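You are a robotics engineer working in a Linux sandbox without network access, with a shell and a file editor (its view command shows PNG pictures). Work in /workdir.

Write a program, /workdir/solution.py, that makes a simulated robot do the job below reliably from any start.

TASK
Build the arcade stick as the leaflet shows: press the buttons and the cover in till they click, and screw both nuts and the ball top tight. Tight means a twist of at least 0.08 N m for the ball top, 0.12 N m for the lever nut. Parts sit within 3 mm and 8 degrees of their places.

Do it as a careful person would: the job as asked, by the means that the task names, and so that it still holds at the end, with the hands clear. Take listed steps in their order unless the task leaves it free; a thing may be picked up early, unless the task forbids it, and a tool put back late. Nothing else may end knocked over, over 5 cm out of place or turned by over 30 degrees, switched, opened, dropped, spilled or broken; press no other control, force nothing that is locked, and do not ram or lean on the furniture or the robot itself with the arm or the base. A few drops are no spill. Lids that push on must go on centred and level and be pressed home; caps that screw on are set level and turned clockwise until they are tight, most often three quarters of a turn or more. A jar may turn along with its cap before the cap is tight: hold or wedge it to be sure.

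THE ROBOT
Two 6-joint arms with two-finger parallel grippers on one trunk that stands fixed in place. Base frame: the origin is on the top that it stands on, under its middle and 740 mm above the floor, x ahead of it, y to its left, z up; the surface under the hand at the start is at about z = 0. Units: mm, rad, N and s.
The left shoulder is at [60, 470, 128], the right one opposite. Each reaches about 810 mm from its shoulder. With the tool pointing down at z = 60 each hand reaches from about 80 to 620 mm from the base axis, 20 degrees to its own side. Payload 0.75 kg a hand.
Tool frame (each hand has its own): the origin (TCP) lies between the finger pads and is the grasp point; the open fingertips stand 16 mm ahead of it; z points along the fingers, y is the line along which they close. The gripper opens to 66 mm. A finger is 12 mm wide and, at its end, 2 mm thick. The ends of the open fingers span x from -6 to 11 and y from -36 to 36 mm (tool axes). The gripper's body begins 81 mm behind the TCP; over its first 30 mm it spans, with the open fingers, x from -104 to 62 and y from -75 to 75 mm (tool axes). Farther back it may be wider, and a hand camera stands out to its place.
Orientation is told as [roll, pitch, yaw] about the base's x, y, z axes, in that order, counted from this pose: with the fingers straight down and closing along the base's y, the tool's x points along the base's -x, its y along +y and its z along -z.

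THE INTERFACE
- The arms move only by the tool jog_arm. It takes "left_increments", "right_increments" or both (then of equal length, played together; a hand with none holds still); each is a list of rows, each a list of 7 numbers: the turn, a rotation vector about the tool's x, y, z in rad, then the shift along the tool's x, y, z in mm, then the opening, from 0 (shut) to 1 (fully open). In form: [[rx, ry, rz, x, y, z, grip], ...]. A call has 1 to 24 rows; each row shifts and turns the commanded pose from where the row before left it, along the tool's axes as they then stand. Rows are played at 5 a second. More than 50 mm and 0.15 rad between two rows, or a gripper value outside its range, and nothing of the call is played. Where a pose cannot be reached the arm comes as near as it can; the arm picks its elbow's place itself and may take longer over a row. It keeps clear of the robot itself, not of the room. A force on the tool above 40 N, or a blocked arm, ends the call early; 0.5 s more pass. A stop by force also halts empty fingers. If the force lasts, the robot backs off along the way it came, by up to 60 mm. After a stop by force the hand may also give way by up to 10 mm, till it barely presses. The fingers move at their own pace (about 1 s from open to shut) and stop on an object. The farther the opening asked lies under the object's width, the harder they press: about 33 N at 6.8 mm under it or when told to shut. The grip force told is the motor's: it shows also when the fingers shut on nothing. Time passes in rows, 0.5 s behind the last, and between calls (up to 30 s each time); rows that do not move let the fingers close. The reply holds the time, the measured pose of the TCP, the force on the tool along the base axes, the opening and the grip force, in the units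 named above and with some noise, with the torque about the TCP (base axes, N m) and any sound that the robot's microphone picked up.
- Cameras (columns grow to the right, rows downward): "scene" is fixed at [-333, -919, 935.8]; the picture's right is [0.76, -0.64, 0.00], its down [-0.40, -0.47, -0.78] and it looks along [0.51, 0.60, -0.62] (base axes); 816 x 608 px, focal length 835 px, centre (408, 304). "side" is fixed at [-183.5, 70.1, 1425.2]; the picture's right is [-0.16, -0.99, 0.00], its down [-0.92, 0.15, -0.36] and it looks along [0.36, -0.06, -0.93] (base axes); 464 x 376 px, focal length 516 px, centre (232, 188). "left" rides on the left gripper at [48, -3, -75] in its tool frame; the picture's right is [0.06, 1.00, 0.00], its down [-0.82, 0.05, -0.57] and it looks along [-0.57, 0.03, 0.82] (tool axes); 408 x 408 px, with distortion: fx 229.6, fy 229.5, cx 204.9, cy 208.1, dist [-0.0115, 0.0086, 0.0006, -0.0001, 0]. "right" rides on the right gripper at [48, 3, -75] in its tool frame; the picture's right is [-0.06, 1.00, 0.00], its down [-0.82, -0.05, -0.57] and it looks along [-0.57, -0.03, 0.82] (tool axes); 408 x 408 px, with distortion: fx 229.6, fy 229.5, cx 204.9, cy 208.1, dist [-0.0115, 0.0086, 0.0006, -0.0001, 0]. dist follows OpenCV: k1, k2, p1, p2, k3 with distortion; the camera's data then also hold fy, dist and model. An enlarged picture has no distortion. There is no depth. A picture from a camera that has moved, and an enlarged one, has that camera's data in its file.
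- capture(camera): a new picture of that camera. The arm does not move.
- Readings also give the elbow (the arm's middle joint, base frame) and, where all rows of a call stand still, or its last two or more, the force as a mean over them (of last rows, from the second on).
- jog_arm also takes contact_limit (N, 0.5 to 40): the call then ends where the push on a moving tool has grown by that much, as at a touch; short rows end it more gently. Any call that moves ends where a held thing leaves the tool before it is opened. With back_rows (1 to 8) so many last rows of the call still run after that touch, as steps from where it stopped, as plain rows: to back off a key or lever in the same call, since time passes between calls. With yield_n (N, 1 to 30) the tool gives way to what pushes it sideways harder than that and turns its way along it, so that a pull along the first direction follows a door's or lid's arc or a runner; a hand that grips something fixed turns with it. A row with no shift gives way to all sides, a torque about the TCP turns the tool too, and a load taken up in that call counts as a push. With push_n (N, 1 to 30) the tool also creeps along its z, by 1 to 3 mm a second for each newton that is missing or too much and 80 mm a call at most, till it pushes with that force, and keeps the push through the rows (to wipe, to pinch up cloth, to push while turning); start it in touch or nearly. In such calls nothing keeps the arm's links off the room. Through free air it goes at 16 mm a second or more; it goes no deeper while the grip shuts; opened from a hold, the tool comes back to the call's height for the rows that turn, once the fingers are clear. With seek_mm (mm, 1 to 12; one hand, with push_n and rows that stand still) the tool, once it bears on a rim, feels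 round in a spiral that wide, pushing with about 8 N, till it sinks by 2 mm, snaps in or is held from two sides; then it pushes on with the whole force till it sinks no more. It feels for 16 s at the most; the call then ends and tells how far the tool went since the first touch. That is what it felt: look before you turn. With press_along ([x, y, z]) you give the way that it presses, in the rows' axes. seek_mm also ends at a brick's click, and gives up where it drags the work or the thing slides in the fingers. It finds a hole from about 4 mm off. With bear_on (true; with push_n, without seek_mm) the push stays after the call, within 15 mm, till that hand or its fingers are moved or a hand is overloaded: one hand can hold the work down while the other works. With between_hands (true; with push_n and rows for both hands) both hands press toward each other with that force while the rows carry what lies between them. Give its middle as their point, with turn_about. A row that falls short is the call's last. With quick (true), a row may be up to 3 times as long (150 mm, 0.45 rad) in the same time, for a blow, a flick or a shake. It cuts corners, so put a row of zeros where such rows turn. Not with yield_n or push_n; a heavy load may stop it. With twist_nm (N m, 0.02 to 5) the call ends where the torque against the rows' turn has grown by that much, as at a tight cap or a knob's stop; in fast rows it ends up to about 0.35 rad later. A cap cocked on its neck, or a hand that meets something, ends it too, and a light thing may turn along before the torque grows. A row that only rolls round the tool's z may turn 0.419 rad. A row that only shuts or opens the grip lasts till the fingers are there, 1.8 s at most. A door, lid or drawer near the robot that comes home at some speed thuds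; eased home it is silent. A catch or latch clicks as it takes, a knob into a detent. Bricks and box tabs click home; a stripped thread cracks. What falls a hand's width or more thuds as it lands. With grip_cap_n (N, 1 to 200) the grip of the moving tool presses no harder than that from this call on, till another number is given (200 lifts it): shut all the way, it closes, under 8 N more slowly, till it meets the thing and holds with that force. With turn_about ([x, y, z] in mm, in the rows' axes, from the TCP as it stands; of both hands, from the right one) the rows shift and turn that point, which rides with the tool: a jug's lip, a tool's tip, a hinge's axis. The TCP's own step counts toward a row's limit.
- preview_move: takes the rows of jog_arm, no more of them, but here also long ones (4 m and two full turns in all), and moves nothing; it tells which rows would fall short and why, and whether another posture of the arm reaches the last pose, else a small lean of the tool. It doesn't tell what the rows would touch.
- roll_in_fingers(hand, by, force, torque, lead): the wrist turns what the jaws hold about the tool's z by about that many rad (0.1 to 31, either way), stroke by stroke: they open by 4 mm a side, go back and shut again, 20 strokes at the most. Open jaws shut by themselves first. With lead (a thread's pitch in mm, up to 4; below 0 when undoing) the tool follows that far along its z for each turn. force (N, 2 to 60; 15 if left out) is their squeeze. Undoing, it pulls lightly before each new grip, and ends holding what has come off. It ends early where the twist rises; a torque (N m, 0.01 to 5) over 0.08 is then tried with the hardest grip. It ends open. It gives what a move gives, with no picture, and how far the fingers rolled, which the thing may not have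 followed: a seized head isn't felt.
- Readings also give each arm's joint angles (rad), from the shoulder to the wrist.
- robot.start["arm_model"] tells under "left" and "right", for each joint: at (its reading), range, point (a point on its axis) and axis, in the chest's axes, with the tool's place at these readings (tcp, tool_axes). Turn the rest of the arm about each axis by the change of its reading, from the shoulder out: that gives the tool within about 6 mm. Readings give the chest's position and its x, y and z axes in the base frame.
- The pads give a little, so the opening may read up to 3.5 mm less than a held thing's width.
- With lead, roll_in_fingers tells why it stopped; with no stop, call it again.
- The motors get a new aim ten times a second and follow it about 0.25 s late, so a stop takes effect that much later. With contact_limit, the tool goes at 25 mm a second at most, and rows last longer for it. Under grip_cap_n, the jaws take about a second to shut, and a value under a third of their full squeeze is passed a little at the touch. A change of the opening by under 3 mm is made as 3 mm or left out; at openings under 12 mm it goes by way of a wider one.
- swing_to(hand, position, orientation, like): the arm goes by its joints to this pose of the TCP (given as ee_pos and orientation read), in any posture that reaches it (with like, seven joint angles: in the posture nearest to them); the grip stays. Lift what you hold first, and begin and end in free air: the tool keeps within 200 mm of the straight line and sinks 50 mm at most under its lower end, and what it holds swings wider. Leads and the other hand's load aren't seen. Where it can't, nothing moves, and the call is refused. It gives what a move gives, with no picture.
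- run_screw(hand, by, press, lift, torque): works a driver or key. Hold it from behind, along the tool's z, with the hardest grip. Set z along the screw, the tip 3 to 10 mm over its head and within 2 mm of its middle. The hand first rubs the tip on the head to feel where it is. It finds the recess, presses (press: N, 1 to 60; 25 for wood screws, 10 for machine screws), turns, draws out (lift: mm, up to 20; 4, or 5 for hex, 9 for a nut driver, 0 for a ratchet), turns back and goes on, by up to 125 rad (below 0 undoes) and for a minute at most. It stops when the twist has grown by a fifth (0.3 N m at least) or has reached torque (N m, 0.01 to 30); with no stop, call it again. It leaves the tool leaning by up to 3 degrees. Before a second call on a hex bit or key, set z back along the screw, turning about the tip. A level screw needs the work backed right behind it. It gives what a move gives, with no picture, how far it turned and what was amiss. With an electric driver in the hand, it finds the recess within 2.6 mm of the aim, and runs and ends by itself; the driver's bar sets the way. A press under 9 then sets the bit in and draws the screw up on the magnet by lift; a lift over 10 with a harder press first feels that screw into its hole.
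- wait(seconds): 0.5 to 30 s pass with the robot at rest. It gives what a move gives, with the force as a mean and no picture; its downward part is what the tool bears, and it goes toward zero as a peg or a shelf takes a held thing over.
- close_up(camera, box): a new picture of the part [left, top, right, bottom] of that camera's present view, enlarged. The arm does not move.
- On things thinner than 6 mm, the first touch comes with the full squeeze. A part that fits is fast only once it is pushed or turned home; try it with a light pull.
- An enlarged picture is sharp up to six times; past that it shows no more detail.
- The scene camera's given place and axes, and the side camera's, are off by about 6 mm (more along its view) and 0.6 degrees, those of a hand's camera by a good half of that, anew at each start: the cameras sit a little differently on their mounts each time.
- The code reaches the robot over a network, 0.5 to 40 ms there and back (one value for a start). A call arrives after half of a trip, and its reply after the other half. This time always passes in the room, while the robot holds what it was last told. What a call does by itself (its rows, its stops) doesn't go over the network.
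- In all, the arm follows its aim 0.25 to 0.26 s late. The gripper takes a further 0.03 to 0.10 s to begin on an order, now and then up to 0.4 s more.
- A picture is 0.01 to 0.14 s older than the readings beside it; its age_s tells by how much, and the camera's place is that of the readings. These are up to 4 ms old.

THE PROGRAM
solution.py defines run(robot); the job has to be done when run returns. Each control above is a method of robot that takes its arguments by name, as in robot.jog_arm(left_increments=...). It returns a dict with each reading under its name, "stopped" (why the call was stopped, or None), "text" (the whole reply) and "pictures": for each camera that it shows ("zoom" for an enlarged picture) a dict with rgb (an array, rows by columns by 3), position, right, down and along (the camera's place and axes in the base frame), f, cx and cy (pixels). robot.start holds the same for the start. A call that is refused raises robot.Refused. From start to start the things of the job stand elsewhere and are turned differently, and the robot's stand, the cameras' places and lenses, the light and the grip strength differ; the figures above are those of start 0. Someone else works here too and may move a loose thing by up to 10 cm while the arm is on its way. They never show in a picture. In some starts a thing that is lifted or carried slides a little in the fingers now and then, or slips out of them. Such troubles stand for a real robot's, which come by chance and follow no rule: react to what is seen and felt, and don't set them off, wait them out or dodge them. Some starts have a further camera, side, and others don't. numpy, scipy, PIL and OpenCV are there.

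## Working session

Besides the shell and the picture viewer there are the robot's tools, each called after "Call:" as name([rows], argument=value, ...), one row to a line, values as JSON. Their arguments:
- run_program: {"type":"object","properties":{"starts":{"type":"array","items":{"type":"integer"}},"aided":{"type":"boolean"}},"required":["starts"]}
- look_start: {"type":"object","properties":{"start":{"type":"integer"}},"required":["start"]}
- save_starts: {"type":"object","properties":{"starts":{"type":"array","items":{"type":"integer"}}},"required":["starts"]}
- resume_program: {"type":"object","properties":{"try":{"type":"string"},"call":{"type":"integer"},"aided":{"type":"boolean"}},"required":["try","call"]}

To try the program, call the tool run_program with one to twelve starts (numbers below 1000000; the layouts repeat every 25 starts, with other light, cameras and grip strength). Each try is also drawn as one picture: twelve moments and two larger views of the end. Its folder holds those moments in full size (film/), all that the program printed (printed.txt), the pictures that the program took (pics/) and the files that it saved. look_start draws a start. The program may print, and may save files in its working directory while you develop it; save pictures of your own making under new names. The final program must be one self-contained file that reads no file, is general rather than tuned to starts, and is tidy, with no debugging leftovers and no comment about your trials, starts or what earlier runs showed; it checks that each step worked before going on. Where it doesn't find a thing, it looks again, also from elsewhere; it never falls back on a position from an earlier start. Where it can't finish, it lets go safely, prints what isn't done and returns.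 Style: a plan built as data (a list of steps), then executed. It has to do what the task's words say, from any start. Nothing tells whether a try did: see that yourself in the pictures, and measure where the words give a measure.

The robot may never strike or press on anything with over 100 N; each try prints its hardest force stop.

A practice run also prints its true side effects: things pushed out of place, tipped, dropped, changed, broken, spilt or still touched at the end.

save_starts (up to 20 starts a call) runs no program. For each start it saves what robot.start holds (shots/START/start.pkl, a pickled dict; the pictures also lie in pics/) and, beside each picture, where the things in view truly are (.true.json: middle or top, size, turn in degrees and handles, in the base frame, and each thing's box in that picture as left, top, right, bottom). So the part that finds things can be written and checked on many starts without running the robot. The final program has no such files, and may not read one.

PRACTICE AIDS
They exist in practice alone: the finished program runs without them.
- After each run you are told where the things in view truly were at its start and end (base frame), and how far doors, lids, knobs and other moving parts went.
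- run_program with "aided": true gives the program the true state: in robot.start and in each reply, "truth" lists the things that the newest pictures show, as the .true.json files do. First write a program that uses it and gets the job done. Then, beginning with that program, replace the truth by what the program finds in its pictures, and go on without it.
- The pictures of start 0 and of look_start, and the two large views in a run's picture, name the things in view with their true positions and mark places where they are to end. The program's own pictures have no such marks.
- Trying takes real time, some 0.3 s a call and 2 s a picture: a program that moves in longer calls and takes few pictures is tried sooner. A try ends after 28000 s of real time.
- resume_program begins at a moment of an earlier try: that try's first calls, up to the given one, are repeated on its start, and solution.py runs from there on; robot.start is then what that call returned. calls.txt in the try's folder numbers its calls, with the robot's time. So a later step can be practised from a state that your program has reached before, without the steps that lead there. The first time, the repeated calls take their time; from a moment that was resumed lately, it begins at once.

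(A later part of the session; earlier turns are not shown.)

```bash
cd /workdir; cat src/g_skills.py
```

```text
# ---------------------------------------------------------------- finding loose parts

class Finder(Rig):
    """Finds parts that have been moved or have fallen."""

    def missing(self, kind):
        """How many parts of a kind are not accounted for."""
        things = self.room.loose + self.room.fitted + [hand.held for hand in self.hands if hand.held]
        return kind.count - sum(thing.kind is kind for thing in things)

    def nearest(self, place):
        hand = min(self.hands, key=lambda hand: length(place - hand.chain.shoulder))
        self.take_turn(hand)
        hand.jaws = 1.0
        return hand

    def viewpoints(self, hand, place):
        """Three postures that show a place closely, from directions as far apart as may be."""
        options = []
        for yaw, pitch in product(range(-150, 151, 30), (0, 25)):
            joints = hand.reach(sight_pose(place, hand.chain.bearing(place) + yaw * DEG, pitch * DEG, 220, 27 * DEG))
            if joints is not None and length((hand.pose_at(joints)[:3, 3] - hand.chain.shoulder)[:2]) > 210:
                eye = (hand.pose_at(joints) @ hand.mount)[:3, 3]
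                if self.room.in_sight(eye, place) and self.gap(hand, [joints], FULL_OPENING) > 12:
                    options.append((unit(eye - place), joints))
        best = max(combinations(options, 3), default=(),
                   key=lambda three: min(length(a[0] - b[0]) for a, b in combinations(three, 2)))
        return sorted((joints for _, joints in best), key=lambda joints: abs(joints[5] - hand.joints[5]))

    def examine(self, kind, place):
        """Looks closely for a part of a kind that lies anyhow near a place; tells whether it is there."""
        room, form, hand, views = self.room, kind.form, self.nearest(place), []
        room.loose = [thing for thing in room.loose if thing.kind is not kind or not thing.shades(place)]
        for joints in self.viewpoints(hand, place):
            self.travel(hand, joints)
            views.append(hand.look_at(place, 1.5 * form.extent + 22))
        if not views:
            return False
        score, found = locate(views, form, place, room.obstacles())
        thing = Thing(kind, found, 1.0, 2.0, standing=False, sure=kind is not BALL)
        note("examined", kind.name, place, thing.middle, score, tilt_of(found) / DEG)
        if score < 0.45 or not room.coloured(views, thing):
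            return False
        if tilt_of(found) < 7 * DEG and abs(thing.place[2] - room.floor(thing.place)) < 5:
            thing.pose, thing.standing = level(*thing.place[:2], room.floor(thing.place), yaw_of(found)), True
        return room.enter(thing)

    def follow_up(self, views, kind, near, tried):
        """Examines the places where pictures show what may be a part of a kind; tells whether one was there."""
        room = self.room
        known, strays = room.parts(kind), [place for view in views for place in room.strays(view, kind)[:2]]
        for view in views:
            room.add(view, detect(view, KINDS, square(near, 170 if len(views) == 1 else 900)))
        new = [thing for thing in room.parts(kind) if not any(other.shades(thing.middle) for other in known)]
        room.loose = [thing for thing in room.loose if thing not in new]
        note("leads", [thing.middle for thing in new], strays)
        for place in [thing.middle for thing in new] + sorted(strays, key=lambda place: length(place - near))[:2 + len(views) // 2]:
            if all(length(place - other) > 15 for other in tried):
                tried.append(place)
                if self.examine(kind, place):
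                    return True
        return False

    def look_round(self, place, kind):
        """Looks at the surroundings of a place from several sides, till one more part of a kind shows."""
        tried = []
        for side, radius in ((0, 160), (120, 300), (-120, 300)):
            hand = self.nearest(place)
            yaw = hand.chain.bearing(place) + side * DEG
            self.travel(hand, hand.reach_near(sight_pose(place, yaw, 0, 320, 16 * DEG)))
            if self.follow_up([hand.look_at(place, radius)], kind, place, tried):
                return

    def search(self, kind):
        """Looks all over the bench for a kind of which the map holds no part."""
        for thing in self.room.surplus():
            if not self.room.parts(kind):
                self.examine(kind, thing.middle)
        for aside in (35, -35):
            if not self.room.parts(kind):
                self.follow_up(self.overview(aside), kind, self.room.case[:3, 3], [])
        if not self.room.parts(kind):
            raise Defeat(f"no {kind.name} is to be seen")


# ---------------------------------------------------------------- picking parts up and putting them down

STANDOFF = 70.0
AHEAD_BOX = [84, 10, 324, 250]
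# Pitch and sway of the fingers on a part, the least first.
LEANS = np.array([(0, 0), (12, 0), (-12, 0), (0, 8), (0, -8), (22, 0), (-22, 0), (14, 8), (14, -8), (-14, 8), (-14, -8),
                  (32, 0), (-30, 0), (0, 15), (0, -15), (40, 0), (-40, 0)]) * DEG
LEAN_COST = np.array([1, 2.2]) / (4 * DEG)


@dataclass
class Grasp:
    hand: Hand
    thing: Thing
    grip: Grip
    on_part: np.ndarray     # the tool's pose in the part's frame
    opening: float = 0.0
    cost: float = np.inf
    postures: tuple = ()    # at the standoff and at the part

    @property
    def tool(self):
        return self.thing.pose @ self.on_part


def shortfall(gap):
    return np.inf if gap < 0.5 else 12 / gap + max(0.0, 6 - gap)


def cheapest(entries):
    return min(entries, key=lambda entry: entry[0], default=(np.inf, None))


def lean_of(tool):
    return np.pi - tilt_of(tool)


def loose_sigma(form, lean):
    lean = 1e-4 if form is BALL.form else lean
    return 4, 4, 4, lean, lean, 3 * DEG if form.symmetry else 1e-4


def holds_on(form, pitch, sway):
    """Grips and poses of the tool on a part, from its top and from its other sides."""
    for grip, side in [(form.grip, 0)] + [(form.rescue, side * DEG) for side in (90, -90, 180)]:
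        if not sway or (form.symmetry and abs(np.sin(sway)) * grip.width < 7.2):
            yield from ((grip, grip.tool(yaw, pitch, sway, side)) for yaw in grip.yaws)


def fingers_clear(form, on_part, width):
    return distance_to(form.solids, carry(on_part, gripper_skin(width)[:, :3])).min() > 0.8


class Handler(Finder):
    """Takes loose parts and sets them down."""

    def __init__(self, robot):
        super().__init__(robot)
        self.failed = []    # poses of the tool in which it got no hold

    def grasp(self, hand, thing, grip, on_part):
        """A way to take a part where it is, with what speaks against it."""
        grasp, floor = Grasp(hand, thing, grip, on_part), self.room.floor(thing.middle)
        for lift in (0, 1.5, 3):
            grasp.on_part = inverse(thing.pose) @ raised(thing.pose @ on_part, lift)
            if (carry(grasp.tool, gripper_skin(grip.width + 7)[:, :3])[:, 2].min() > floor + 0.8
                    and fingers_clear(thing.kind.form, grasp.on_part, grip.width + 7)):
                break
        else:
            return grasp
        joints = hand.reach(grasp.tool)
        before = None if joints is None else hand.reach(grasp.tool @ shift(0, 0, -STANDOFF), joints)
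        if before is None or abs(joints[5]) > 2.7:
            return grasp
        postures = [joints + t * (before - joints) for t in (0, 0.15, 0.3, 0.6, 1)]
        closing = 2 + min(self.gap(hand, [joints], grip.width + spare, apart_from=thing) for spare in (0, 6))
        for extra, spare in ((0, 12), (3, 7)):
            if grasp.cost > extra and closing > 2.5:
                opening = min(grip.width + spare, FULL_OPENING)
                cost = extra + shortfall(min(closing, self.gap(hand, postures, opening, apart_from=thing)))
                grasp.cost, grasp.opening = min((grasp.cost, grasp.opening), (cost, opening))
        grasp.cost += 8 * sum(length((grasp.tool - other)[:3, 3]) < 12 and abs(grasp.tool[:3, 1] @ other[:3, 1]) > 0.9
                              for other in self.failed)
        grasp.cost += 0.4 * abs(joints[5]) + lift / 2
        grasp.postures = before, joints
        return grasp

    def grasps(self, hand, thing, lean=(0.0, 0.0)):
        """The few best ways for a hand to take a part with its fingers at a pitch and a sway."""
        found, distance = [], length((thing.middle - hand.chain.shoulder)[:2])
        for grip, on_part in holds_on(thing.kind.form, *lean):
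            slant = lean_of(thing.pose @ on_part)
            if slant < 48 * DEG and distance < 620 + 200 * np.sin(slant):
                found.append(self.grasp(hand, thing, grip, on_part))
                found[-1].cost += max(np.abs(lean) @ LEAN_COST, 0.6 * slant * LEAN_COST[0])
        return sorted((grasp for grasp in found if grasp.cost < np.inf), key=lambda grasp: grasp.cost)[:4]

    def placing(self, hand, width, in_hand, seat, turns, heights, roll=0.0):
        """The best turn of a part on a seat, as a cost and the part's pose.

        in_hand is the part's pose in the tool's frame; the fingers have to be free at the two heights
        over the seat, and on the way through a clockwise roll.
        """
        found = []
        inward = unit((self.room.case[:3, 3] - seat[:3, 3]) * (1, 1, 0))
        for yaw in turns:
            placed = seat @ level(0, 0, 0, yaw)
            tools = [raised(placed, height) @ inverse(in_hand) for height in heights]
            tools += [raised(placed @ level(0, 0, 0, -t * roll), heights[0]) @ inverse(in_hand)
                      for t in np.linspace(0, 1, int(roll / 0.4) + 1)[1:]]
            postures = [hand.reach(tools[0])]
            while postures[-1] is not None and len(postures) < len(tools):
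                postures.append(hand.reach(tools[len(postures)], postures[-1]))
            if postures[-1] is not None and max(abs(joints[5]) for joints in postures) < 2.85:
                cost = shortfall(clearance(self.room.obstacles(), *hand.skin(postures, width + 6)) + 2)
                cost += 1.5 * (1 - tools[0][:3, 0] @ inward) + 0.2 * (abs(postures[0][5]) + abs(postures[0][5] - hand.joints[5]))
                found.append((cost, placed))
        return cheapest(found)

    def measure(self, hand, view, thing):
        """Renews the pose of a part that a hand is about to take; tells whether the picture bears it out."""
        form, prior = thing.kind.form, inverse(view.pose) @ thing.pose
        covers = () if thing.standing else in_frame(view.pose, self.obstacles(hand, thing))
        lean, span, doubt = (0.4 * DEG, 3, (5, 5, 1.2)) if thing.standing else (2 * DEG, 7, (3, 3, 3))
        fit = search_form(view, form, prior, loose_sigma(form, lean), span, covers)
        note("  raw", twist_of(inverse(prior) @ fit.seen) / [1, 1, 1, DEG, DEG, DEG], fit.matched, fit.tried)
        seen = view.pose @ weigh(form, fit.seen, prior, doubt)
        thing.pose = level(*seen[:3, 3], yaw_of(seen)) if thing.standing else seen
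        return edge_score(view, showing_edges(view, form, fit.seen, covers), fit.seen) > 0.4

    def sight_again(self, view, thing):
        """Renews the map round a standing part from a close look; tells whether the part is still there."""
        room, area = self.room, square(thing.place, 60 + thing.kind.form.radius)
        room.trays = [tray.fitted([view]) for tray in room.trays]
        room.loose.remove(thing)
        room.add(view, detect(view, [thing.kind], area, 0.5) + detect(view, [kind for kind in KINDS if kind is not thing.kind], area))
        for found in room.parts(thing.kind):
            if length(found.place - thing.place) < 14:
                period = thing.kind.form.symmetry
                thing.pose = level(*found.place, yaw_of(thing.pose) + (period and wrap(yaw_of(found.pose) - yaw_of(thing.pose), period)))
                room.loose[room.loose.index(found)] = thing
                return True
        return False

    def pick(self, grasp):
        hand, thing = grasp.hand, grasp.thing
        self.take_turn(hand)
        hand.jaws = 1.0
        self.travel(hand, grasp.postures[0])
        view = hand.look(AHEAD_BOX)
        if thing.standing and not self.sight_again(view, thing):
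            raise Trouble(f"the {thing.kind.name} is no longer where it was")
        if self.grasp(hand, thing, grasp.grip, grasp.on_part).cost > grasp.cost + 6:
            raise Trouble(f"something is in the way of the {thing.kind.name}")
        self.measure(hand, view, thing)
        self.room.loose.remove(thing)
        self.close_in(grasp)
        self.feel(hand, (0.8, 3.0, 0.8) if thing.standing else (2.0, 3.0, 2.0))
        hand.rise(45)

    def close_in(self, grasp):
        """Goes from the standoff to a part, measuring it once more on the way, and shuts the fingers on it."""
        hand, thing = grasp.hand, grasp.thing
        hand.jaws = grasp.opening / FULL_OPENING
        hand.go(hand.line(grasp.tool @ shift(0, 0, -26), 14))
        if not self.measure(hand, hand.look(AHEAD_BOX), thing):
            raise Trouble(f"the {thing.kind.name} has moved")
        self.failed.append(grasp.tool)
        hand.settle(grasp.tool, 1.4, 7.0, (1, 1, 0.8))
        if length(hand.miss(grasp.tool)) > 3.5:
            raise Trouble(f"the fingers do not get round the {thing.kind.name}")
        hand.set_opening(0, grip_cap_n=200)
        note("width", hand.width, hand.miss(grasp.tool), hand.reading("force"))
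        if not hand.holds(grasp.grip):
            raise Trouble(f"the {thing.kind.name} is not squarely between the fingers")
        hand.held = Thing(thing.kind, grasp.grip.squared(inverse(hand.pose) @ thing.pose), grip=grasp.grip, sure=thing.sure)
        self.failed.pop()

    def feel(self, hand, doubt):
        """Measures how the part sits in the fingers; doubt is how far it may have shifted, along the tool's axes."""
        held = hand.held
        form = held.kind.form
        view = hand.look(AHEAD_BOX)
        prior, pads = inverse(hand.mount) @ held.pose, inverse(hand.mount) @ shift(*held.grip.pads)
        fit = search_form(view, form, prior, loose_sigma(form, 0.1 * DEG), 5)
        if form is not BALL.form:
            starts = [pads @ twist((0, 0, 0, 0, angle * DEG, 0)) @ inverse(pads) @ prior for angle in (0, 8, -8, 17, -17)]
            tipped = max((search_form(view, form, start, loose_sigma(form, 4 * DEG), 5) for start in starts), key=lambda fit: fit.share)
            note("  tipped ", twist_of(inverse(prior) @ tipped.seen) / [1, 1, 1, DEG, DEG, DEG], tipped.matched, tipped.tried)
            fit = tipped if tipped.share > 1.15 * fit.share else fit
        note("  in hand", twist_of(inverse(prior) @ fit.seen) / [1, 1, 1, DEG, DEG, DEG], fit.matched, fit.tried, "w", hand.width)
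        slid = abs(np.cross(unit(prior[:3, 3]), fit.seen[:3, 3])[0])
        held.pose = hand.mount @ weigh(form, fit.seen, prior, np.add(doubt, (slid, 0, 1.5 * slid)), inverse(hand.mount))
        note("held", held.place)

    def let_go(self, hand, distance):
        """Opens the fingers a little and draws them back."""
        opening = hand.held.grip.width + 7 if hand.held else max(hand.width + 8, 30)
        hand.held = None
        hand.set_opening(opening)
        hand.go(hand.line(hand.pose @ shift(0, 0, -distance), 9))

    def free_spots(self, radius, near):
        """Flat, empty places on the bench, those nearest to a place first."""
        circle = np.vstack([spots(2 * radius * k / 4, 0) for k in range(1, 5)] + [ring(2 * radius, 0).rim(0, 6)[:, :3]])
        grid = np.array([(x, y, 0.0) for x in range(100, 520, 20) for y in range(-400, 401, 20)])
        for spot in grid[np.argsort(length(grid - near))]:
            spot = spot + UP * self.room.floor(spot)
            if clearance(self.room.obstacles(), circle + spot + UP * 1.0, 0.0) > 2:
                yield level(*spot)

    def put_down(self, hand, taker):
        """Sets the held part down where the taker can take it with its fingers straight down.

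        A part that is not held from its top is laid down as it comes, and examined.
        """
        held = hand.held
        form, upright = held.kind.form, held.sure and held.from_top
        lying = np.eye(4) if upright else pose(DOWN, (0, 0, 0)) @ shift(*-held.grip.pads) @ held.pose
        lying = raised(lying, -carry(lying, form.skin)[:, 2].min() * (not upright))
        in_hand = held.pose @ inverse(lying)
        near = np.array([330.0, 60 * (hand.sign + taker.sign) + 100 * (hand is taker) * hand.sign, 0])
        for spot in islice(self.free_spots((form.radius if upright else form.extent) + 22, near), 40):
            cost, placed = self.placing(hand, held.grip.width, in_hand, spot, np.arange(0, 360, 30) * DEG, (0, 40))
            if cost < 10 and any(grasp.cost < 6 for grasp in self.grasps(taker, Thing(held.kind, placed))):
                break
        else:
            raise Trouble(f"there is no room to set the {held.kind.name} down")
        self.travel(hand, hand.reach(raised(placed, 40) @ inverse(in_hand)))
        self.feel(hand, (0.5, 0.5, 0.5))
        hand.follow(hand.line(raised(placed @ lying, -2) @ inverse(held.pose), 7))
        thing = Thing(held.kind, hand.pose @ held.pose)
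        self.let_go(hand, 45)
        if upright:
            self.room.loose.append(Thing(held.kind, level(*thing.place[:2], placed[2, 3], yaw_of(placed)), sharpness=1.0))
        elif not self.examine(held.kind, thing.middle):
            raise Trouble(f"the {held.kind.name} has not stayed where it was put")


# ---------------------------------------------------------------- turning parts over between the hands

MEETING_PLACES = [(290, 0, 220), (230, 0, 250), (260, 90, 240), (260, -90, 240)]
# How the other hand is turned to look at a held ball: round the fingers that hold it, and away from them.
BALL_LOOKS = np.array([(180, 120), (0, 115), (180, 62)]) * DEG


class Juggler(Handler):
    """Turns a part the right way up by passing it from hand to hand."""

    def meet(self, giver, relative):
        """Postures of both arms in mid-air, with a cost, in which the other tool has this pose in the giver's frame."""
        taker, found = self.other(giver), []
        angle = tilt_of(relative)
        normal = unit(np.cross(UP, relative[:3, 2]) + (0, 1e-3, 0))
        own = pose(np.c_[UP, normal, np.cross(UP, normal)], giver.held.middle)
        for place, heading, share in product(MEETING_PLACES, np.arange(0, 360, 30) * DEG, (0.35, 0.5, 0.65, 0.8)):
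            way = turn(UP * heading) @ (1, 0, 0)
            pointing, across = np.sin(share * angle) * way - np.cos(share * angle) * UP, np.cross(UP, way)
            tool = pose(np.c_[pointing, across, np.cross(pointing, across)], place) @ inverse(own)
            mine = giver.reach_tilted(tool) if way[1] * giver.sign < 0.1 else None
            others = None if mine is None else taker.reach_tilted(tool @ relative)
            before = None if others is None else taker.reach(tool @ relative @ shift(0, 0, -STANDOFF), others)
            if before is not None:
                strain = sum(abs(joints[3]) + 1 / joints[4] + 0.3 * abs(joints[5]) for joints in (mine, others))
                found.append((strain + 2 * (1 - share) * angle, tool, mine, before))
        for cost, tool, mine, before in sorted(found, key=lambda entry: entry[0]):
            after = giver.reach(tool @ shift(0, 0, -STANDOFF), mine)
            if after is not None and clearance(giver.bodies(mine), *taker.skin([before], FULL_OPENING)) > 15:
                skins = giver.skin([mine, after], FULL_OPENING), taker.skin([before], FULL_OPENING)
                if all(clearance(self.room.obstacles(), points, margins + 45) > 0 for points, margins in skins):
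                    return cost, (mine, before)
        return np.inf, None

    def takes(self, taker, held):
        """Ways to take a part out of the other hand, from nearer its top; the best first."""
        found, fingers = [], [(inverse(held.pose), gripper_solids(held.grip.width - 2))]
        for pitch in np.array([0, 22, -22, 40, -40]) * DEG:
            for grip, on_part in holds_on(held.kind.form, pitch, 0.0):
                opening = min(grip.width + 12, FULL_OPENING)
                if lean_of(on_part) < lean_of(held.pose) + 25 * DEG and fingers_clear(held.kind.form, on_part, opening):
                    skin = gripper_skin(opening)
                    gap = min(clearance(fingers, carry(on_part @ shift(0, 0, -back), skin[:, :3]), skin[:, 3]) for back in (0, 8, 20))
                    cost = shortfall(gap - 1) + 4 * lean_of(on_part) + 4 * max(0.0, tilt_of(held.pose @ on_part) - 100 * DEG)
                    found.append(Grasp(taker, held, grip, on_part, opening, cost + 10 * (grip is not held.kind.form.grip)))
        return sorted((grasp for grasp in found if grasp.cost < np.inf), key=lambda grasp: grasp.cost)

    def present(self, giver, posture):
        """Holds the part out; gives it as a thing in the room."""
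        self.park(self.other(giver))
        self.travel(giver, posture)
        giver.relax()
        return Thing(giver.held.kind, giver.pose @ giver.held.pose, standing=False, sure=giver.held.sure)

    def hand_over(self, giver):
        taker = self.other(giver)
        for grasp in self.takes(taker, giver.held)[:12]:
            cost, postures = self.meet(giver, grasp.tool)
            if postures:
                break
        else:
            return self.put_down(giver, giver)
        note("hand over", giver.side, grasp.cost, cost, lean_of(grasp.on_part) / DEG, tilt_of(grasp.tool) / DEG, *postures)
        grasp.thing = self.present(giver, postures[0])
        taker.jaws = 1.0
        try:
            self.travel(taker, taker.reach(grasp.tool @ shift(0, 0, -STANDOFF), postures[1]))
            self.measure(taker, taker.look(AHEAD_BOX), grasp.thing)
            self.close_in(grasp)
            self.busy = taker
        finally:
            self.let_go(self.other(self.busy), STANDOFF)
            self.park(self.other(self.busy))
        self.feel(taker, (2.0, 3.0, 2.0))

    def hole_seen(self, holder, hand):
        """Looks at the held ball with a hand's camera; where its hole shows, the ball's pose is set by it."""
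        held = holder.held
        thing = Thing(BALL, holder.pose @ held.pose, standing=False)
        view = hand.look_at(thing.middle, 28)
        hole = find_hole(view, inverse(view.pose) @ thing.pose) if hand is holder or self.measure(hand, view, thing) else None
        if hole is not None:
            held.pose, held.sure = swung(held.pose, turn_between(-UP, hole), BALL.form.middle), True
        return hole is not None

    def orient_ball(self, holder):
        """Finds out which way the hole of the held ball points.  Where it shows nowhere, it is under a finger."""
        held, other = holder.held, self.other(holder)
        if self.hole_seen(holder, holder) or held.sure:
            return
        for spin, slant in BALL_LOOKS:
            look = level(*held.middle, spin) @ twist((0, 0, 0, 0, -slant, 0)) @ shift(32, 0, -5)
            postures = None if held.sure else self.meet(holder, look)[1]
            if postures:
                self.present(holder, postures[0])
                other.jaws = 1.0
                try:
                    self.travel(other, postures[1])
                    self.hole_seen(holder, other)
                finally:
                    self.park(other)
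        if not held.sure:
            held.pose = swung(held.pose, turn_between(UP, held.pose[1, :3]), BALL.form.middle)
```

```bash
cd /workdir; cat src/h_fit.py src/i_job.py
```

```text
# ---------------------------------------------------------------- fitting parts to the case

RELAY_COST = 14.0
AIMS = [(0, 0), (0, 0), (1.3, 0), (-1.3, 0), (0, 1.1), (0, -1.1)]
TWIST_MARGIN = 0.12
THREAD_PITCH = 1.0


@dataclass
class Step:
    kind: Kind
    method: str             # lay, click or screw
    seat: np.ndarray        # on the case, or on the part named as the base
    entry: float            # how far over the seat the part first meets anything
    release: float = 0.0    # how far over the seat the fingers let go
    base: Kind = None
    twist: float = 0.0      # what a screwed part is tightened to
    stroke: float = 0.0     # how far the wrist may turn there


class Fitter(Juggler):
    """Brings parts to their seats, fastens them and checks them."""

    def seat_of(self, step):
        bases = [thing.pose for thing in self.room.fitted if thing.kind is step.base]
        return bases[0] @ step.seat if bases else step.seat

    def seating(self, hand, step, in_hand):
        """The best turn of a part on its seat, as a cost and the part's pose on the case."""
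        form, seat = step.kind.form, self.room.case @ self.seat_of(step)
        tips = carry(seat @ inverse(in_hand), UP * TIP)[2]
        cost, placed = self.placing(hand, form.grip.width, in_hand, seat, np.arange(0, 6.28, form.symmetry or 15 * DEG),
                                    (max(step.release, CASE_HEIGHT + 3 - tips), step.entry + 30), step.stroke)
        return cost, None if placed is None else inverse(self.room.case) @ placed

    def onward(self, step, grasp):
        """What it takes to get a part from a grasp to its seat."""
        held = Thing(step.kind, inverse(grasp.on_part), grip=grasp.grip)
        if held.from_top:
            return min(self.seating(grasp.hand, step, held.pose)[0], RELAY_COST)
        return RELAY_COST + min([40] + [take.cost for take in self.takes(self.other(grasp.hand), held)])

    def choices(self, step):
        """Grasps of the parts for a step, the best first."""
        found, onward = [], {}
        for lean in LEANS:
            while found and found[0][0] < np.abs(lean) @ LEAN_COST + 2:
                yield found.pop(0)[1]
            for thing, hand in product(self.room.parts(step.kind), self.hands):
                for grasp in self.grasps(hand, thing, lean):
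                    key = hand, *np.round(grasp.on_part[0 if step.kind.form.symmetry else 2:3, :3], 2).flat
                    if key not in onward:
                        onward[key] = self.onward(step, grasp)
                    found.append((grasp.cost + onward[key] + 20 * max(0.0, 0.2 - thing.merit), grasp))
            found.sort(key=lambda entry: entry[0])
        yield from (grasp for _, grasp in found)

    def take(self, step):
        """Picks up a part for a step."""
        self.search(step.kind)
        for grasp in islice(self.choices(step), 40):
            if grasp.hand.permits(grasp.postures):
                note("grasp", grasp.hand.side, grasp.thing.place, grasp.cost, grasp.opening, lean_of(grasp.on_part) / DEG, True)
                return self.pick(grasp)
        thing = self.room.parts(step.kind)[0]
        self.examine(step.kind, thing.middle)
        raise Trouble(f"the fingers find no room round the {step.kind.name}")

    def fetch(self, step):
        """Leaves the busy hand holding the part of a step so that it can seat it."""
        form = step.kind.form
        upright = [inverse(form.grip.tool(yaw)) for yaw in form.grip.yaws[:2]]
        for _ in range(6):
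            if self.busy.held is None:
                self.take(step)
            hand, held = self.busy, self.busy.held
            if step.kind is BALL:
                self.orient_ball(hand)
            if (held.sure or step.kind is BALL) and not held.from_top:
                self.hand_over(hand)
            elif held.sure and self.seating(hand, step, held.pose)[0] < RELAY_COST + 4:
                return
            else:
                self.put_down(hand, min(self.hands, key=lambda hand: min(self.seating(hand, step, way)[0] for way in upright)))
        raise Trouble(f"no hand gets a good hold of the {step.kind.name}")

    def find_case(self, hand, view, seated=None):
        """The pose of the case as this hand's camera sees it; a part that is held, or just seated, hides some of it."""
        room = self.room
        covers = [] if seated is None else [(seated.pose, seated.kind.form.solids)]
        covers += [(inverse(room.case) @ hand.pose @ hand.held.pose, hand.held.kind.form.solids)] if hand.held else []
        into, sigma = inverse(view.pose) @ room.case, (4, 4, 2, 0.2 * DEG, 0.2 * DEG, 1 * DEG)
        fit = fit_case(view, into, sigma, CLOSE_SEARCH[2:], room.fitted, covers)
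        if fit.share < 0.6 or length((fit.seen - into)[:3, 3]) > 2.5:
            starts = [fit.seen] + [into @ shift(*spot) for spot in spots(12, 0)[::2]]
            fit = max((fit_case(view, start, sigma, CLOSE_SEARCH, room.fitted, covers) for start in starts), key=lambda fit: fit.share)
        change = twist_of(inverse(into) @ fit.seen)
        note("  case", change[:3], change[3:] / DEG, fit.matched, fit.tried)
        if fit.share < (0.4 if length((fit.seen - into)[:3, 3]) < 5 else 0.55):
            raise CaseLost("the case is not where it was")
        room.place_case(view.pose @ fit.seen)
        return view.pose @ fit.seen

    def hover(self, hand, step):
        """Brings the held part high over its seat; gives its pose there on the case."""
        placed = self.seating(hand, step, hand.held.pose)[1]
        if placed is None:
            raise Trouble(f"the {hand.side} hand cannot seat the {step.kind.name}")
        self.travel(hand, hand.reach(raised(self.room.case @ placed, step.entry + 30) @ inverse(hand.held.pose)))
        self.feel(hand, (0.5, 0.5, 0.5))
        return placed

    def line_up(self, hand, step, placed, aim):
        """Brings the held part just over its seat; gives the pose of the tool with the part seated."""
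        case = self.find_case(hand, hand.look())
        for tolerance in (0.6, 0.7, 0.8, 1.0, 1.2):
            hand.go(hand.line(raised(case @ placed, step.entry + 3.5) @ inverse(hand.held.pose) @ shift(*aim, 0), 8))
            case = self.find_case(hand, hand.look())
            tool = case @ placed @ inverse(hand.held.pose) @ shift(*aim, 0)
            note("off", hand.miss(tool) - UP * step.entry)
            if length(hand.miss(tool)[:2]) < tolerance:
                break
        return tool

    def sink(self, hand, step, tool):
        """Lowers the part into its seat; tells whether it went in."""
        for depth in np.linspace(step.entry, step.release, int((step.entry - step.release) / 9) + 2)[1:]:
            hand.follow(hand.line(raised(tool, depth - 1), 3))
            note("down", depth, hand.miss(tool), hand.reading("force"))
            if hand.miss(tool)[2] > depth + 2.5:
                return False
        return True

    def start_thread(self, hand, step, tool):
        """Turns the part on its thread under a light push; a pull tells whether the thread has taken."""
        hand.follow(hand.line(raised(tool, step.entry - 4), 2))
        note("touch", hand.miss(tool), hand.reading("force"))
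        axis, path = shift(*(tool @ hand.held.pose)[:3, 3]), [hand.joints]
        for t in eased(step.stroke / 0.13):
            turned = axis @ level(0, 0, step.entry - 4, -t * step.stroke) @ inverse(axis) @ tool
            path.append(hand.joints_for(turned, path[-1]))
        hand.follow(path[1:])
        low = hand.pose
        note("turned", hand.miss(turned), hand.reading("force"))
        for pull in (2.0, 4.0, 7.0):
            hand.follow(hand.line(raised(low, pull), 2))
            note("pulled", hand.miss(low), hand.reading("force"))
            if hand.reading("force")[2] < -8:
                hand.follow(hand.line(low, 2))
                return True
        return False

    def insert(self, hand, step):
        """Leaves the held part on its seat, or started on its thread; gives its pose on the case."""
        for aim in AIMS:
            placed = self.hover(hand, step)
            tool = self.line_up(hand, step, placed, aim)
            if (self.start_thread if step.method == "screw" else self.sink)(hand, step, tool):
                self.let_go(hand, step.entry - step.release + 30)
                return placed
            hand.follow(hand.line(raised(pose(hand.pose[:3, :3], tool[:3, 3]), step.entry + 8), 6))
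        hand.held.sure = False
        raise Trouble(f"the {step.kind.name} does not go onto its seat")

    def inspect(self, hand, step, placed):
        """Looks at a seat; gives the pose on the case of the part that is there, or None."""
        form = step.kind.form
        hand.jaws = 1.0
        tool = tool_pose(carry(self.room.case @ placed, UP * max(form.height, -placed[2, 3])) + UP * 45, yaw_of(hand.pose))
        self.travel(hand, hand.reach(tool, hand.joints))
        case = self.find_case(hand, hand.look(), Thing(step.kind, placed))
        view = hand.look(AHEAD_BOX)
        into = inverse(view.pose) @ case
        covers = [(into @ place, solids) for place, solids in self.room.on_case()]
        covers += [(into, [CASE_BODY])] * (step.kind is not BOARD)
        heights = np.arange(0, (step.entry if step.method == "screw" else 0) + 1, 2.5)
        fit = max((search_form(view, form, into @ raised(placed, height), loose_sigma(form, 0.2 * DEG), 2, covers)
                   for height in heights), key=lambda fit: fit.matched)
        note("seated", twist_of(inverse(into @ placed) @ fit.seen) / [1, 1, 1, DEG, DEG, DEG], fit.matched, fit.tried,
             step.kind.has_colour(*colours_of(view, form, fit.seen)))
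        doubt = (0.2, 0.2, 6) if step.method == "screw" else (2, 2, 0.3)
        return inverse(into) @ weigh(form, fit.seen, into @ placed, doubt) if fit.share > 0.5 else None

    def press(self, hand, step, placed):
        """Presses on the part with shut fingers till it snaps in."""
        top = carry(self.room.case @ placed, UP * step.kind.form.height)
        tool = pose(hand.pose[:3, :3], top) @ shift(-PAD_MIDDLE, 0, -TIP)
        hand.set_opening(0)
        hand.settle(raised(tool, 9), 1.8)
        hand.follow(hand.line(raised(tool, -2), 3))
        for force in (9, 15, 21, 26, 31):
            if not hand.snaps:
                hand.push(force - 6, force)
                note("push", force, hand.miss(tool), hand.reading("force"), hand.snaps)
        hand.go(hand.line(raised(tool, 25), 10))
        if not hand.snaps:
            raise Trouble(f"the {step.kind.name} did not click")

    def screw(self, hand, step, placed):
        """Runs a started part down its thread and tightens it."""
        form, opening = step.kind.form, step.kind.form.grip.width + 8
        # The wrist's axis stands a little off the thread's, which keeps the part away from the edge of the pads.
        middle = np.array([np.cos(step.stroke / 2), np.sin(step.stroke / 2), 0])
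        on_part = tool_pose(UP * (TIP + 3.5), 0) @ shift(*middle * -5 * max(0.0, middle[0]))
        turned = self.seating(hand, step, inverse(on_part))[1]
        if turned is None:
            raise Trouble(f"the {hand.side} hand cannot turn the {step.kind.name}")
        hand.jaws = opening / FULL_OPENING
        over = step.entry + form.height
        self.travel(hand, hand.reach(raised(self.room.case @ turned @ on_part, over + 6)))
        tool = self.find_case(hand, hand.look(), Thing(step.kind, placed)) @ turned @ on_part
        left = (inverse(self.seat_of(step)) @ placed)[2, 3]
        hand.settle(raised(tool, over), 1.3)
        hand.settle(raised(tool, max(left, 0)), 1.3, 5.0, (1, 1, 0.5))
        hand.relax()
        wrist = hand.joints[5]
        while left > -5:
            goal = raised(tool, max(left, 0))
            note("left", left, hand.miss(goal), hand.reading("force"))
            if length(hand.miss(goal)[:2]) > 4:
                raise Trouble(f"the fingers have wandered off the {step.kind.name}")
            angle = hand.strokes(step.stroke, goal[:3, 3])
            note("     ", angle, hand.miss(goal), hand.reading("force"), hand.reading("wrist_torque")[2], hand.width)
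            if not hand.holds(form.grip):
                raise Trouble(f"the {step.kind.name} is not between the fingers")
            hand.wind_back(wrist, opening)
            if angle is None:
                tight = hand.tighten(step.twist + TWIST_MARGIN) and hand.holds(form.grip)
                hand.wind_back(hand.joints[5] if tight else wrist, opening)
                if tight:
                    hand.rise(over + 10, 7.0)
                    return
            left -= THREAD_PITCH * (angle or 1.0) / (2 * np.pi)
        raise Trouble(f"the {step.kind.name} does not get tight")


# ---------------------------------------------------------------- the job

ATTEMPTS = 10


class Job(Fitter):
    """Works through a plan, and gets over mishaps on the way."""

    def get_clear(self, hand):
        """Opens a hand that has nothing proper in its fingers, and lifts it off the work."""
        with suppress(Trouble):
            hand.set_opening(0 if hand.held else max(hand.width + 8, 30))
        if hand.empty():
            hand.held = None
        if self.gap(hand, [hand.joints], hand.width, hand.held) < 15 or hand.pose[2, 3] < 70:
            hand.rise(50)

    def recover(self, trouble, kind, seated):
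        """Gets the hand clear, and finds again what is lost."""
        hand = self.busy
        place = hand.pose[:3, 3] * (1, 1, 0)
        with suppress(Trouble):
            self.get_clear(hand)
        if isinstance(trouble, CaseLost):
            self.search_for_case(hand)
        if hand.held is None and self.missing(kind) > seated:
            self.look_round(place + UP * self.room.top(place), kind)

    def carry_out(self, step):
        placed = None
        for hand in self.hands:
            hand.snaps = 0
        for _ in range(ATTEMPTS):
            try:
                if placed is None:
                    self.fetch(step)
                    placed = self.insert(self.busy, step)
                found = self.inspect(self.busy, step, placed)
                if found is None:
                    placed = None
                    raise Trouble(f"the {step.kind.name} is not on its seat")
                if step.method != "lay":
                    (self.press if step.method == "click" else self.screw)(self.busy, step, found)
                self.room.fitted.append(Thing(step.kind, found if step.method == "lay" else placed))
                return
            except Trouble as trouble:
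                print(f"Trying again: {trouble}")
                with suppress(Trouble):
                    self.recover(trouble, step.kind, placed is not None)
        raise Defeat(f"the {step.kind.name} could not be fitted")

    def withdraw(self):
        """Sets down what is still held, and takes both hands away from the work."""
        for hand in self.busy, self.other(self.busy):
            with suppress(Trouble):
                if hand.held is not None:
                    self.put_down(hand, hand)
            with suppress(Trouble):
                self.park(hand)


def note(*words):
    pass


def seat(spot, z):
    return level(*spot, z)


LEVER_SPOT, BOARD_SPOT = (LEVER_POCKET.x, LEVER_POCKET.y), (BOARD_POCKET.x, BOARD_POCKET.y)
PLAN = ([Step(BOARD, "lay", seat(BOARD_SPOT, -23.2), 23), Step(COVER, "click", seat(BOARD_SPOT, -7), 7, 3)]
        + [Step(WHITE, "click", seat(hole, -17), 17, 6) for hole in SMALL_HOLES]
        + [Step(kind, "click", seat(hole, -17), 17, 6)
           for kind, hole in zip((RED, RED, YELLOW, YELLOW, GREEN, GREEN, BLUE, BLUE), LARGE_HOLES)]
        + [Step(LEVER, "lay", seat(LEVER_SPOT, -27.2), 27.2)]
        + [Step(NUT, "screw", seat(stud, 2.2), 5, twist=0.12, stroke=4 * ROLL_STEP) for stud in STUDS]
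        + [Step(kind, "lay", shift(0, 0, 29.3), 40, base=LEVER) for kind in (SLEEVE, DISC)]
        + [Step(BALL, "screw", shift(0, 0, 61.3), 8, base=LEVER, twist=0.08, stroke=10 * ROLL_STEP)])


def run(robot):
    job = Job(robot)
    try:
        job.calibrate()
        job.survey()
        for step in PLAN:
            job.carry_out(step)
    except (Trouble, Defeat, robot.Refused) as reason:
        print(f"Stopped: {reason}")
    job.withdraw()
    left = [step.kind.name for step in PLAN[len(job.room.fitted):]]
    print(f"Not done: {', '.join(left)}" if left else "The arcade stick is built.")
```

```bash
cd /workdir; cat src/e_room.py src/f_bench.py
```

```text
# ---------------------------------------------------------------- the room

BENCH_AREA = np.array([-30.0, -640.0, 700.0, 660.0])
CASE_AREA = level(270, 0, CASE_HEIGHT, -90 * DEG)
TRAY_FLOOR, RIM_HEIGHT, RIM_WIDTH = 4.0, 12.3, 3.2
TRAY_SIZES = {1: np.array([272.6, 232.5]), -1: np.array([272.6, 210.8])}
LEAFLET_FOOT = Prism(190, 420, 0, 6)
LEAFLET_SHEET = pose(turn((0, 25 * DEG, 0)), (-95, 0, 0)), [Prism(60, 420, 0, 300, 0, 30)]
UNDER_THE_MAT = Prism(4000, 4000, -100, -8)
ROBOT_SOLIDS = [cylinder(104, 0, 75), Prism(80, 110, 0, 170, 20), cylinder(70, 0, 1500)] + [
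    solid for y in (470, -470) for solid in (Prism(204, 204, 0, 22, 55, 60, y), cylinder(135, 0, 165, 60, y))]


@dataclass
class Tray:
    pose: np.ndarray
    size: np.ndarray

    @cached_property
    def solids(self):
        (wide, deep), thick, high = self.size + 1, RIM_WIDTH + 1, RIM_HEIGHT + 0.5
        return [Prism(wide, deep, -20, -4)] + [
            solid for k in (-0.5, 0.5) for solid in (Prism(thick, deep, 0, high, 0, k * (wide - thick)),
                                                     Prism(wide, thick, 0, high, 0, 0, k * (deep - thick)))]

    def moved(self, x, y, spin):
        return Tray(self.pose @ level(x, y, 0, spin / self.size[0]), self.size)

    def rim(self):
        """Rows of point, tangent and contrast along both edges of the rim's bright top."""
        rows, signs = [], np.array([(1, 1), (-1, 1), (-1, -1), (1, -1), (1, 1)])
        for inset, contrast in ((0, DARKER), (RIM_WIDTH, LIGHTER)):
            corners = carry(self.pose, np.c_[signs * (self.size / 2 - inset), np.full(5, RIM_HEIGHT)])
            rows += [with_contrast(np.c_[np.linspace(a, b, 50)[2:-2], np.tile(unit(b - a), (46, 1))], contrast)
                     for a, b in zip(corners, corners[1:])]
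        return np.vstack(rows)

    def fitted(self, views):
        """The tray, moved so that its rim lies where the pictures show it."""
        def misses(values):
            points = self.moved(*values).rim()[:, :3]
            return np.concatenate([values / 5] + [
                ((view.pixels(carry(inverse(view.pose), points[shown])) - goals) * pull).sum(1) for view, shown, goals, pull in found])

        values = np.zeros(3)
        for reach in (7, 4, 2.5, 1.5):
            rows, found = self.moved(*values).rim(), []
            for view in views:
                into, scale = inverse(view.pose), 0.85 * view.focal[0] / view.pose[2, 3]
                shown = view.shows(carry(into, rows[:, :3])) & (length(carry(into, rows[:, :3])) < 500)
                if shown.sum() > 10:
                    pixels, normals = edge_pixels(view, rows[shown], into)
                    offsets, trust = find_edges(view, pixels, normals, rows[shown, 6:], reach * scale)
                    found.append((view, shown, pixels + offsets[:, None] * normals, normals * trust[:, None] * 2 / scale / reach))
            values = least_squares(misses, values, loss="cauchy", xtol=1e-3, ftol=1e-3).x
        return self.moved(*values)


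def find_on_mat(mat, xs, ys, size, area):
    """The pose of the rectangle of this size, its middle within an area, that best explains a gap in the mat."""
    half = int(length(np.array(size)) / 4) + 8
    x, y = np.meshgrid(*[2.0 * np.arange(-half, half + 1)] * 2)
    inside = np.outer((ys > area[1]) & (ys < area[3]), (xs > area[0]) & (xs < area[2]))
    best = []
    for yaw in np.arange(-20, 20.1, 0.5) * DEG:
        apart = Prism(*size, -99, 99).distance(carry(level(0, 0, 0, -yaw), np.dstack([x, y, 0 * x])))
        kernel = np.float32(apart * np.exp(-0.5 * (apart / 4) ** 2))
        _, score, _, (i, j) = cv2.minMaxLoc(cv2.filter2D(mat, -1, kernel, borderType=cv2.BORDER_CONSTANT) * inside)
        best.append((score, xs[i], ys[j], 0, yaw))
    return level(*max(best)[1:])


class Room:
    """What stands on and round the bench."""

    def __init__(self):
        self.case = CASE_AREA
        self.trays = []
        self.leaflet = None
        self.walls = []
        self.loose = []
        self.fitted = []    # their poses are given on the case
        self.tones = {}     # the colour of each kind

    def map_furniture(self, views):
        """Finds the trays, the leaflet and the walls where no picture shows the green mat."""
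        xs, ys = np.arange(-60, 780, 2.0), np.arange(-700, 720, 2.0)
        green = np.full((len(ys), len(xs)), -9, np.float32)
        for view in (view for view in views if view.dist.any()):
            pixels, known = flatten(view, inverse(view.pose), xs, ys)
            green = np.maximum(green, np.where(known > 0, view.sample(view.tones, pixels) @ np.float32([0, -0.25, 1]), -9))
        low, high = np.percentile(green[green > -9], (15, 75))
        mat = np.float32(np.clip(2 * (green - low) / (high - low) - 1, -0.7, 0.7) * (green > -9))
        for side, size in TRAY_SIZES.items():
            rough = find_on_mat(mat, xs, ys, size + 4, (200, side * 300 - 110, 400, side * 300 + 110))
            self.trays.append(Tray(rough, size).fitted(views))
        self.leaflet = find_on_mat(mat, xs, ys, (LEAFLET_FOOT.wide, LEAFLET_FOOT.deep), (480, -130, 680, 130))
        far, left = xs[np.cumsum(mat[np.abs(np.abs(ys) - 400) < 100].sum(0) * (xs > 550)).argmax()], \
            ys[np.cumsum(mat[:, np.abs(xs - 400) < 200].sum(1) * (ys > 480)).argmax()]
        self.walls = [Prism(400, 4000, 0, 2000, 0, far + 200), Prism(4000, 400, 0, 2000, 0, 0, left + 200)]

    def place_case(self, seen):
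        self.case = level(*seen[:2, 3], CASE_HEIGHT, yaw_of(seen))

    def floor(self, place):
        on_tray = any(tray.solids[0].distance(carry(inverse(tray.pose), (*place[:2], -10))) < -2 for tray in self.trays)
        return TRAY_FLOOR if on_tray else 0.0

    def top(self, place):
        """The height of what a part would lie on at a place."""
        on_case = CASE_BODY.distance(carry(inverse(self.case), (*place[:2], CASE_HEIGHT / 2))) < 0
        return CASE_HEIGHT if on_case else self.floor(place)

    def parts(self, kind):
        return [thing for thing in self.loose if thing.kind is kind]

    def surplus(self):
        """The loose things of those kinds of which the map holds more than there are."""
        kinds = [thing.kind for thing in self.loose + self.fitted]
        return [thing for thing in self.loose if kinds.count(thing.kind) > thing.kind.count]

    def on_case(self):
        return [(thing.pose, thing.kind.form.solids) for thing in self.fitted]

    def furniture(self):
        bodies = [(np.eye(4), ROBOT_SOLIDS + self.walls), (np.eye(4), [UNDER_THE_MAT]), (self.case, CASE_SOLIDS)]
        if self.leaflet is not None:
            bodies += [(self.leaflet, [LEAFLET_FOOT]), (self.leaflet @ LEAFLET_SHEET[0], LEAFLET_SHEET[1])]
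        return bodies + [(self.case @ place, solids) for place, solids in self.on_case()]

    def obstacles(self, apart_from=None):
        return (self.furniture() + [(tray.pose, tray.solids) for tray in self.trays]
                + [(thing.pose, thing.kind.form.solids) for thing in self.loose if thing is not apart_from])

    def in_sight(self, eye, place):
        ray = place + np.arange(0, 300, 3.0)[:, None] * unit(eye - place)
        return clearance(self.furniture(), ray[ray[:, 2] < eye[2]], 0.0) > 0

    def add(self, view, things):
        """Enters sightings of standing parts in the map; of two at one place the surer one stays."""
        for thing in things:
            thing.pose = level(*thing.place[:2], self.floor(thing.place), yaw_of(thing.pose))
            thing.sure = thing.kind is not BALL or thing.place[2] > 0   # a ball off the trays has rolled
            if self.in_sight(view.pose[:3, 3], thing.place + UP * min(thing.kind.form.height, 30)) and self.enter(thing):
                face = carry(inverse(view.pose) @ thing.pose, thing.kind.form.face)
                self.tones[thing.kind] = np.median(view.sample(view.tones, view.pixels(face)), axis=0)

    def enter(self, thing):
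        rivals = [other for other in self.loose if thing.shades(other.middle) or other.shades(thing.middle)]
        if any(other.merit >= thing.merit for other in rivals):
            return False
        self.loose = [other for other in self.loose if other not in rivals] + [thing]
        return True

    def coloured(self, views, thing):
        """Whether the pictures show the colour of its kind where a part is taken to be."""
        alike = []
        for view in views:
            points = carry(inverse(view.pose) @ thing.pose, thing.kind.form.skin)
            alike += list(resemblance(view.sample(view.tones, view.pixels(0.8 * points + 0.2 * points.mean(0))), self.tones[thing.kind]))
        note("  coloured", np.percentile(alike, [25, 50, 75]))
        return np.percentile(alike, 75) > 0.3

    def strays(self, view, kind):
        """Places where a picture shows the colour of a kind that no known part accounts for."""
        wanted, into, view = self.tones[kind], inverse(view.pose), copy(view)
        view.free = view.free.copy()
        for thing, frame in [(thing, into) for thing in self.loose] + [(thing, into @ self.case) for thing in self.fitted]:
            points = carry(frame @ thing.pose, thing.kind.form.skin)
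            if resemblance(self.tones[thing.kind], wanted) > 0.05 and points[:, 2].min() > 20:
                view.cover(points[cv2.convexHull(np.float32(points[:, :2] / points[:, 2:]), returnPoints=False)[:, 0]],
                           2 * view.focal[0] / points[:, 2].min())
        eye, height, places = view.pose[:3, 3], min(kind.form.radius, 14), []
        for ray in colour_patches(view, wanted, kind.form.radius * view.focal[0] / eye[2]) @ view.pose[:3, :3].T:
            high, low = (eye + ray * (z + height - eye[2]) / min(ray[2], -1e-3) for z in (CASE_HEIGHT, 0))
            place = high if self.top(high) == CASE_HEIGHT else low
            if (place[:2] > BENCH_AREA[:2]).all() and (place[:2] < BENCH_AREA[2:]).all() and self.in_sight(eye, place):
                places.append(place)
        return places


def clearance(bodies, points, margins):
    """How far, up to 25 mm, points keep from the bodies beyond their margins."""
    margins = np.broadcast_to(margins, len(points))
    least = 25.0
    for place, solids in bodies:
        local = carry(inverse(place), points)
        near = ((local[:, 2] - margins < max(solid.high for solid in solids) + least)
                & (np.hypot(local[:, 0], local[:, 1]) - margins < max(solid.extent for solid in solids) + least))
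        if near.any():
            least = min(least, (distance_to(solids, local[near]) - margins[near]).min())
    return least


# ---------------------------------------------------------------- getting about

WIDE_SEARCH, CLOSE_SEARCH = (8, 6, 6, 4, 4, 3, 2, 1.5, 1.2), (8, 6, 6, 4, 4, 3, 2.4, 2, 2)
# Looks of the left hand, mirrored for the right: aim (x, y), yaw and pitch in degrees, distance.
CALIBRATION_LOOKS = [((0, 30), 0, 0, 290), ((-10, -20), 45, 0, 220), ((20, 80), 0, 0, 170),
                     ((-20, 40), -50, 28, 310), ((0, 50), -95, 32, 320), ((10, 50), -130, 20, 260),
                     ((-10, -10), -140, 0, 230), ((20, -30), -70, 0, 190), ((-20, 60), -90, -8, 200)]
SURVEY_LOOKS = [((300, 70), -90, 0, 390), ((80, 270), -170, 20, 390), ((300, 240), -90, 0, 390),
                ((550, 340), 0, 8, 390), ((330, 410), 90, 0, 390)]
SURVEY_BOXES = [None, [0, 0, 208, 208], [200, 0, 408, 208]]


def sight_pose(target, yaw, pitch, distance, angle=10 * DEG):
    """The tool's pose that shows a target at a distance, this far off the fingers' direction."""
    sight = np.array([48 - distance * np.sin(angle), 0, distance * np.cos(angle) - 75])
    return tool_pose(target, yaw, pitch) @ shift(*-sight)


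def square(place, reach):
    return np.r_[np.maximum(place[:2] - reach, BENCH_AREA[:2]), np.minimum(place[:2] + reach, BENCH_AREA[2:])]


class Rig:
    """Both hands in the room: calibration, free moves and the survey."""

    def __init__(self, robot):
        self.hands = [Hand(robot, side) for side in ("left", "right")]
        self.busy = self.hands[0]
        self.room = Room()

    def other(self, hand):
        return self.hands[hand is self.hands[0]]

    def obstacles(self, hand, apart_from=None):
        """What a hand has to keep off; the other arm is parked unless it holds something."""
        other = self.other(hand)
        return self.room.obstacles(apart_from) + (other.bodies(other.joints) if other.held else [])

    def gap(self, hand, postures, width, load=None, apart_from=None):
        return clearance(self.obstacles(hand, apart_from), *hand.skin(postures, width, load))

    def ways(self, hand, goal):
        """Paths to a posture, the plainest first."""
        def over(joints, height):
            here = hand.pose_at(joints)
            return joints if here[2, 3] >= height else hand.reach(raised(here, height - here[2, 3]), joints)

        ends = hand.joints, goal
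        yield [goal]
        for height in (120, 150, 190):
            yield [over(joints, height) for joints in ends] + [goal]
        inward = shift(*70 * unit((hand.chain.shoulder - hand.pose[:3, 3]) * (1, 1, 0)))
        yield [hand.reach(inward @ hand.pose, hand.joints), goal]
        for x, y, height in ((330, 330, 170), (300, 230, 200), (380, 400, 230)):
            hubs = [hand.reach(pose(hand.pose_at(joints)[:3, :3], (x, hand.sign * y, height)), joints) for joints in ends]
            yield [over(ends[0], 120)] + hubs + [over(goal, 120), goal]

    def travel(self, hand, goal):
        """Moves a hand to a posture, round whatever stands in the way."""
        if goal is None:
            raise Trouble(f"the {hand.side} hand cannot reach there")
        if not hand.anchored:
            hand.anchor()
        enough = min(15.0, self.gap(hand, [hand.joints, goal], hand.width, hand.held) - 1)
        best = (-np.inf, None)
        for stops in self.ways(hand, goal):
            path = [hand.joints]
            for stop in stops:
                if stop is not None and np.abs(stop - path[-1]).max() > 1e-4:
                    path += hand.route(stop, path[-1])
            halves = [(a + b) / 2 for a, b in zip(path, path[1:])]
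            best = max(best, (self.gap(hand, path + halves, hand.width, hand.held), path), key=lambda entry: entry[0])
            if best[0] >= enough:
                break
        if best[0] < min(enough, 0.0):
            raise Trouble(f"the {hand.side} hand finds no free way")
        hand.go(best[1][1:] or [goal])
        if length(hand.miss(hand.pose_at(goal))) > 20:
            hand.anchored = False
            raise Trouble(f"the {hand.side} hand did not get where it was sent")

    def park(self, hand):
        aside = tool_pose((330, hand.sign * 400, 240), 0)
        if length(hand.miss(aside)) > 30:
            self.travel(hand, hand.reach(aside))

    def take_turn(self, hand):
        self.park(self.other(hand))
        self.busy = hand

    def sight_case(self, view, reach, turns):
        trials = search_case(view, inverse(view.pose) @ self.room.case, reach, np.arange(-turns, turns + 1, 2.5) * DEG)
        fits = [fit_case(view, trial, (30, 30, 30, 0.1, 0.1, 0.1), WIDE_SEARCH, self.room.fitted) for trial in trials[:3]]
        best = max(fits, key=lambda fit: fit.matched)
        return best if best.share > 0.5 and best.matched > 150 else None

    def search_for_case(self, hand):
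        """Finds the case anew from high above."""
        self.take_turn(hand)
        for yaw in (0, -45, 45):
            aim = self.room.case[:3, 3] + (0, hand.sign * 30, 0)
            self.travel(hand, hand.reach_near(sight_pose(aim, hand.sign * yaw * DEG, 0, 290)))
            view = hand.look()
            fit = self.sight_case(view, 120, 35)
            if fit:
                self.room.place_case(view.pose @ fit.seen)
                return
        raise Trouble("the case is not to be found")

    def calibrate(self):
        room, sightings = self.room, []
        fingers = {hand: hand.find_fingers(hand.look()) for hand in self.hands}
        for hand in self.hands:
            self.take_turn(hand)
            for (x, y), yaw, pitch, distance in CALIBRATION_LOOKS:
                aim = room.case[:3, 3] + (x, hand.sign * y, 0)
                self.travel(hand, hand.reach_near(sight_pose(aim, hand.sign * yaw * DEG, pitch * DEG, distance)))
                view = hand.look()
                known = sum(seen_by is hand for seen_by, _, _ in sightings)
                fit = self.sight_case(view, *((30, 5) if known else (110, 20)))
                if fit:
                    sightings.append((hand, view.joints, fit))
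                    if len(sightings) == 1:
                        room.place_case(view.pose @ fit.seen)
                    if known in (0, 3):
                        room.case = calibrate(self.hands, fingers, sightings, room.case)
            if sum(seen_by is hand for seen_by, _, _ in sightings) < 4:
                raise Trouble(f"the {hand.side} camera does not find the case")
        room.case = calibrate(self.hands, fingers, sightings, room.case)

    def overview(self, aside=0):
        """Pictures of the whole bench; the looks are turned aside by so many degrees."""
        views = []
        for hand in self.hands[::-1]:
            self.take_turn(hand)
            hand.jaws = 1.0
            for (x, y), yaw, pitch, distance in SURVEY_LOOKS:
                aim = np.array([x, hand.sign * y, 0])
                self.travel(hand, hand.reach_near(sight_pose(aim, hand.sign * (yaw + aside) * DEG, pitch * DEG, distance)))
                views += [hand.look(box) for box in SURVEY_BOXES]
        return views

    def survey(self):
        views = self.overview()
        self.room.map_furniture(views)
        for view in views:
            self.room.add(view, detect(view, KINDS, square(view.pose[:3, 3], 400)))
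```

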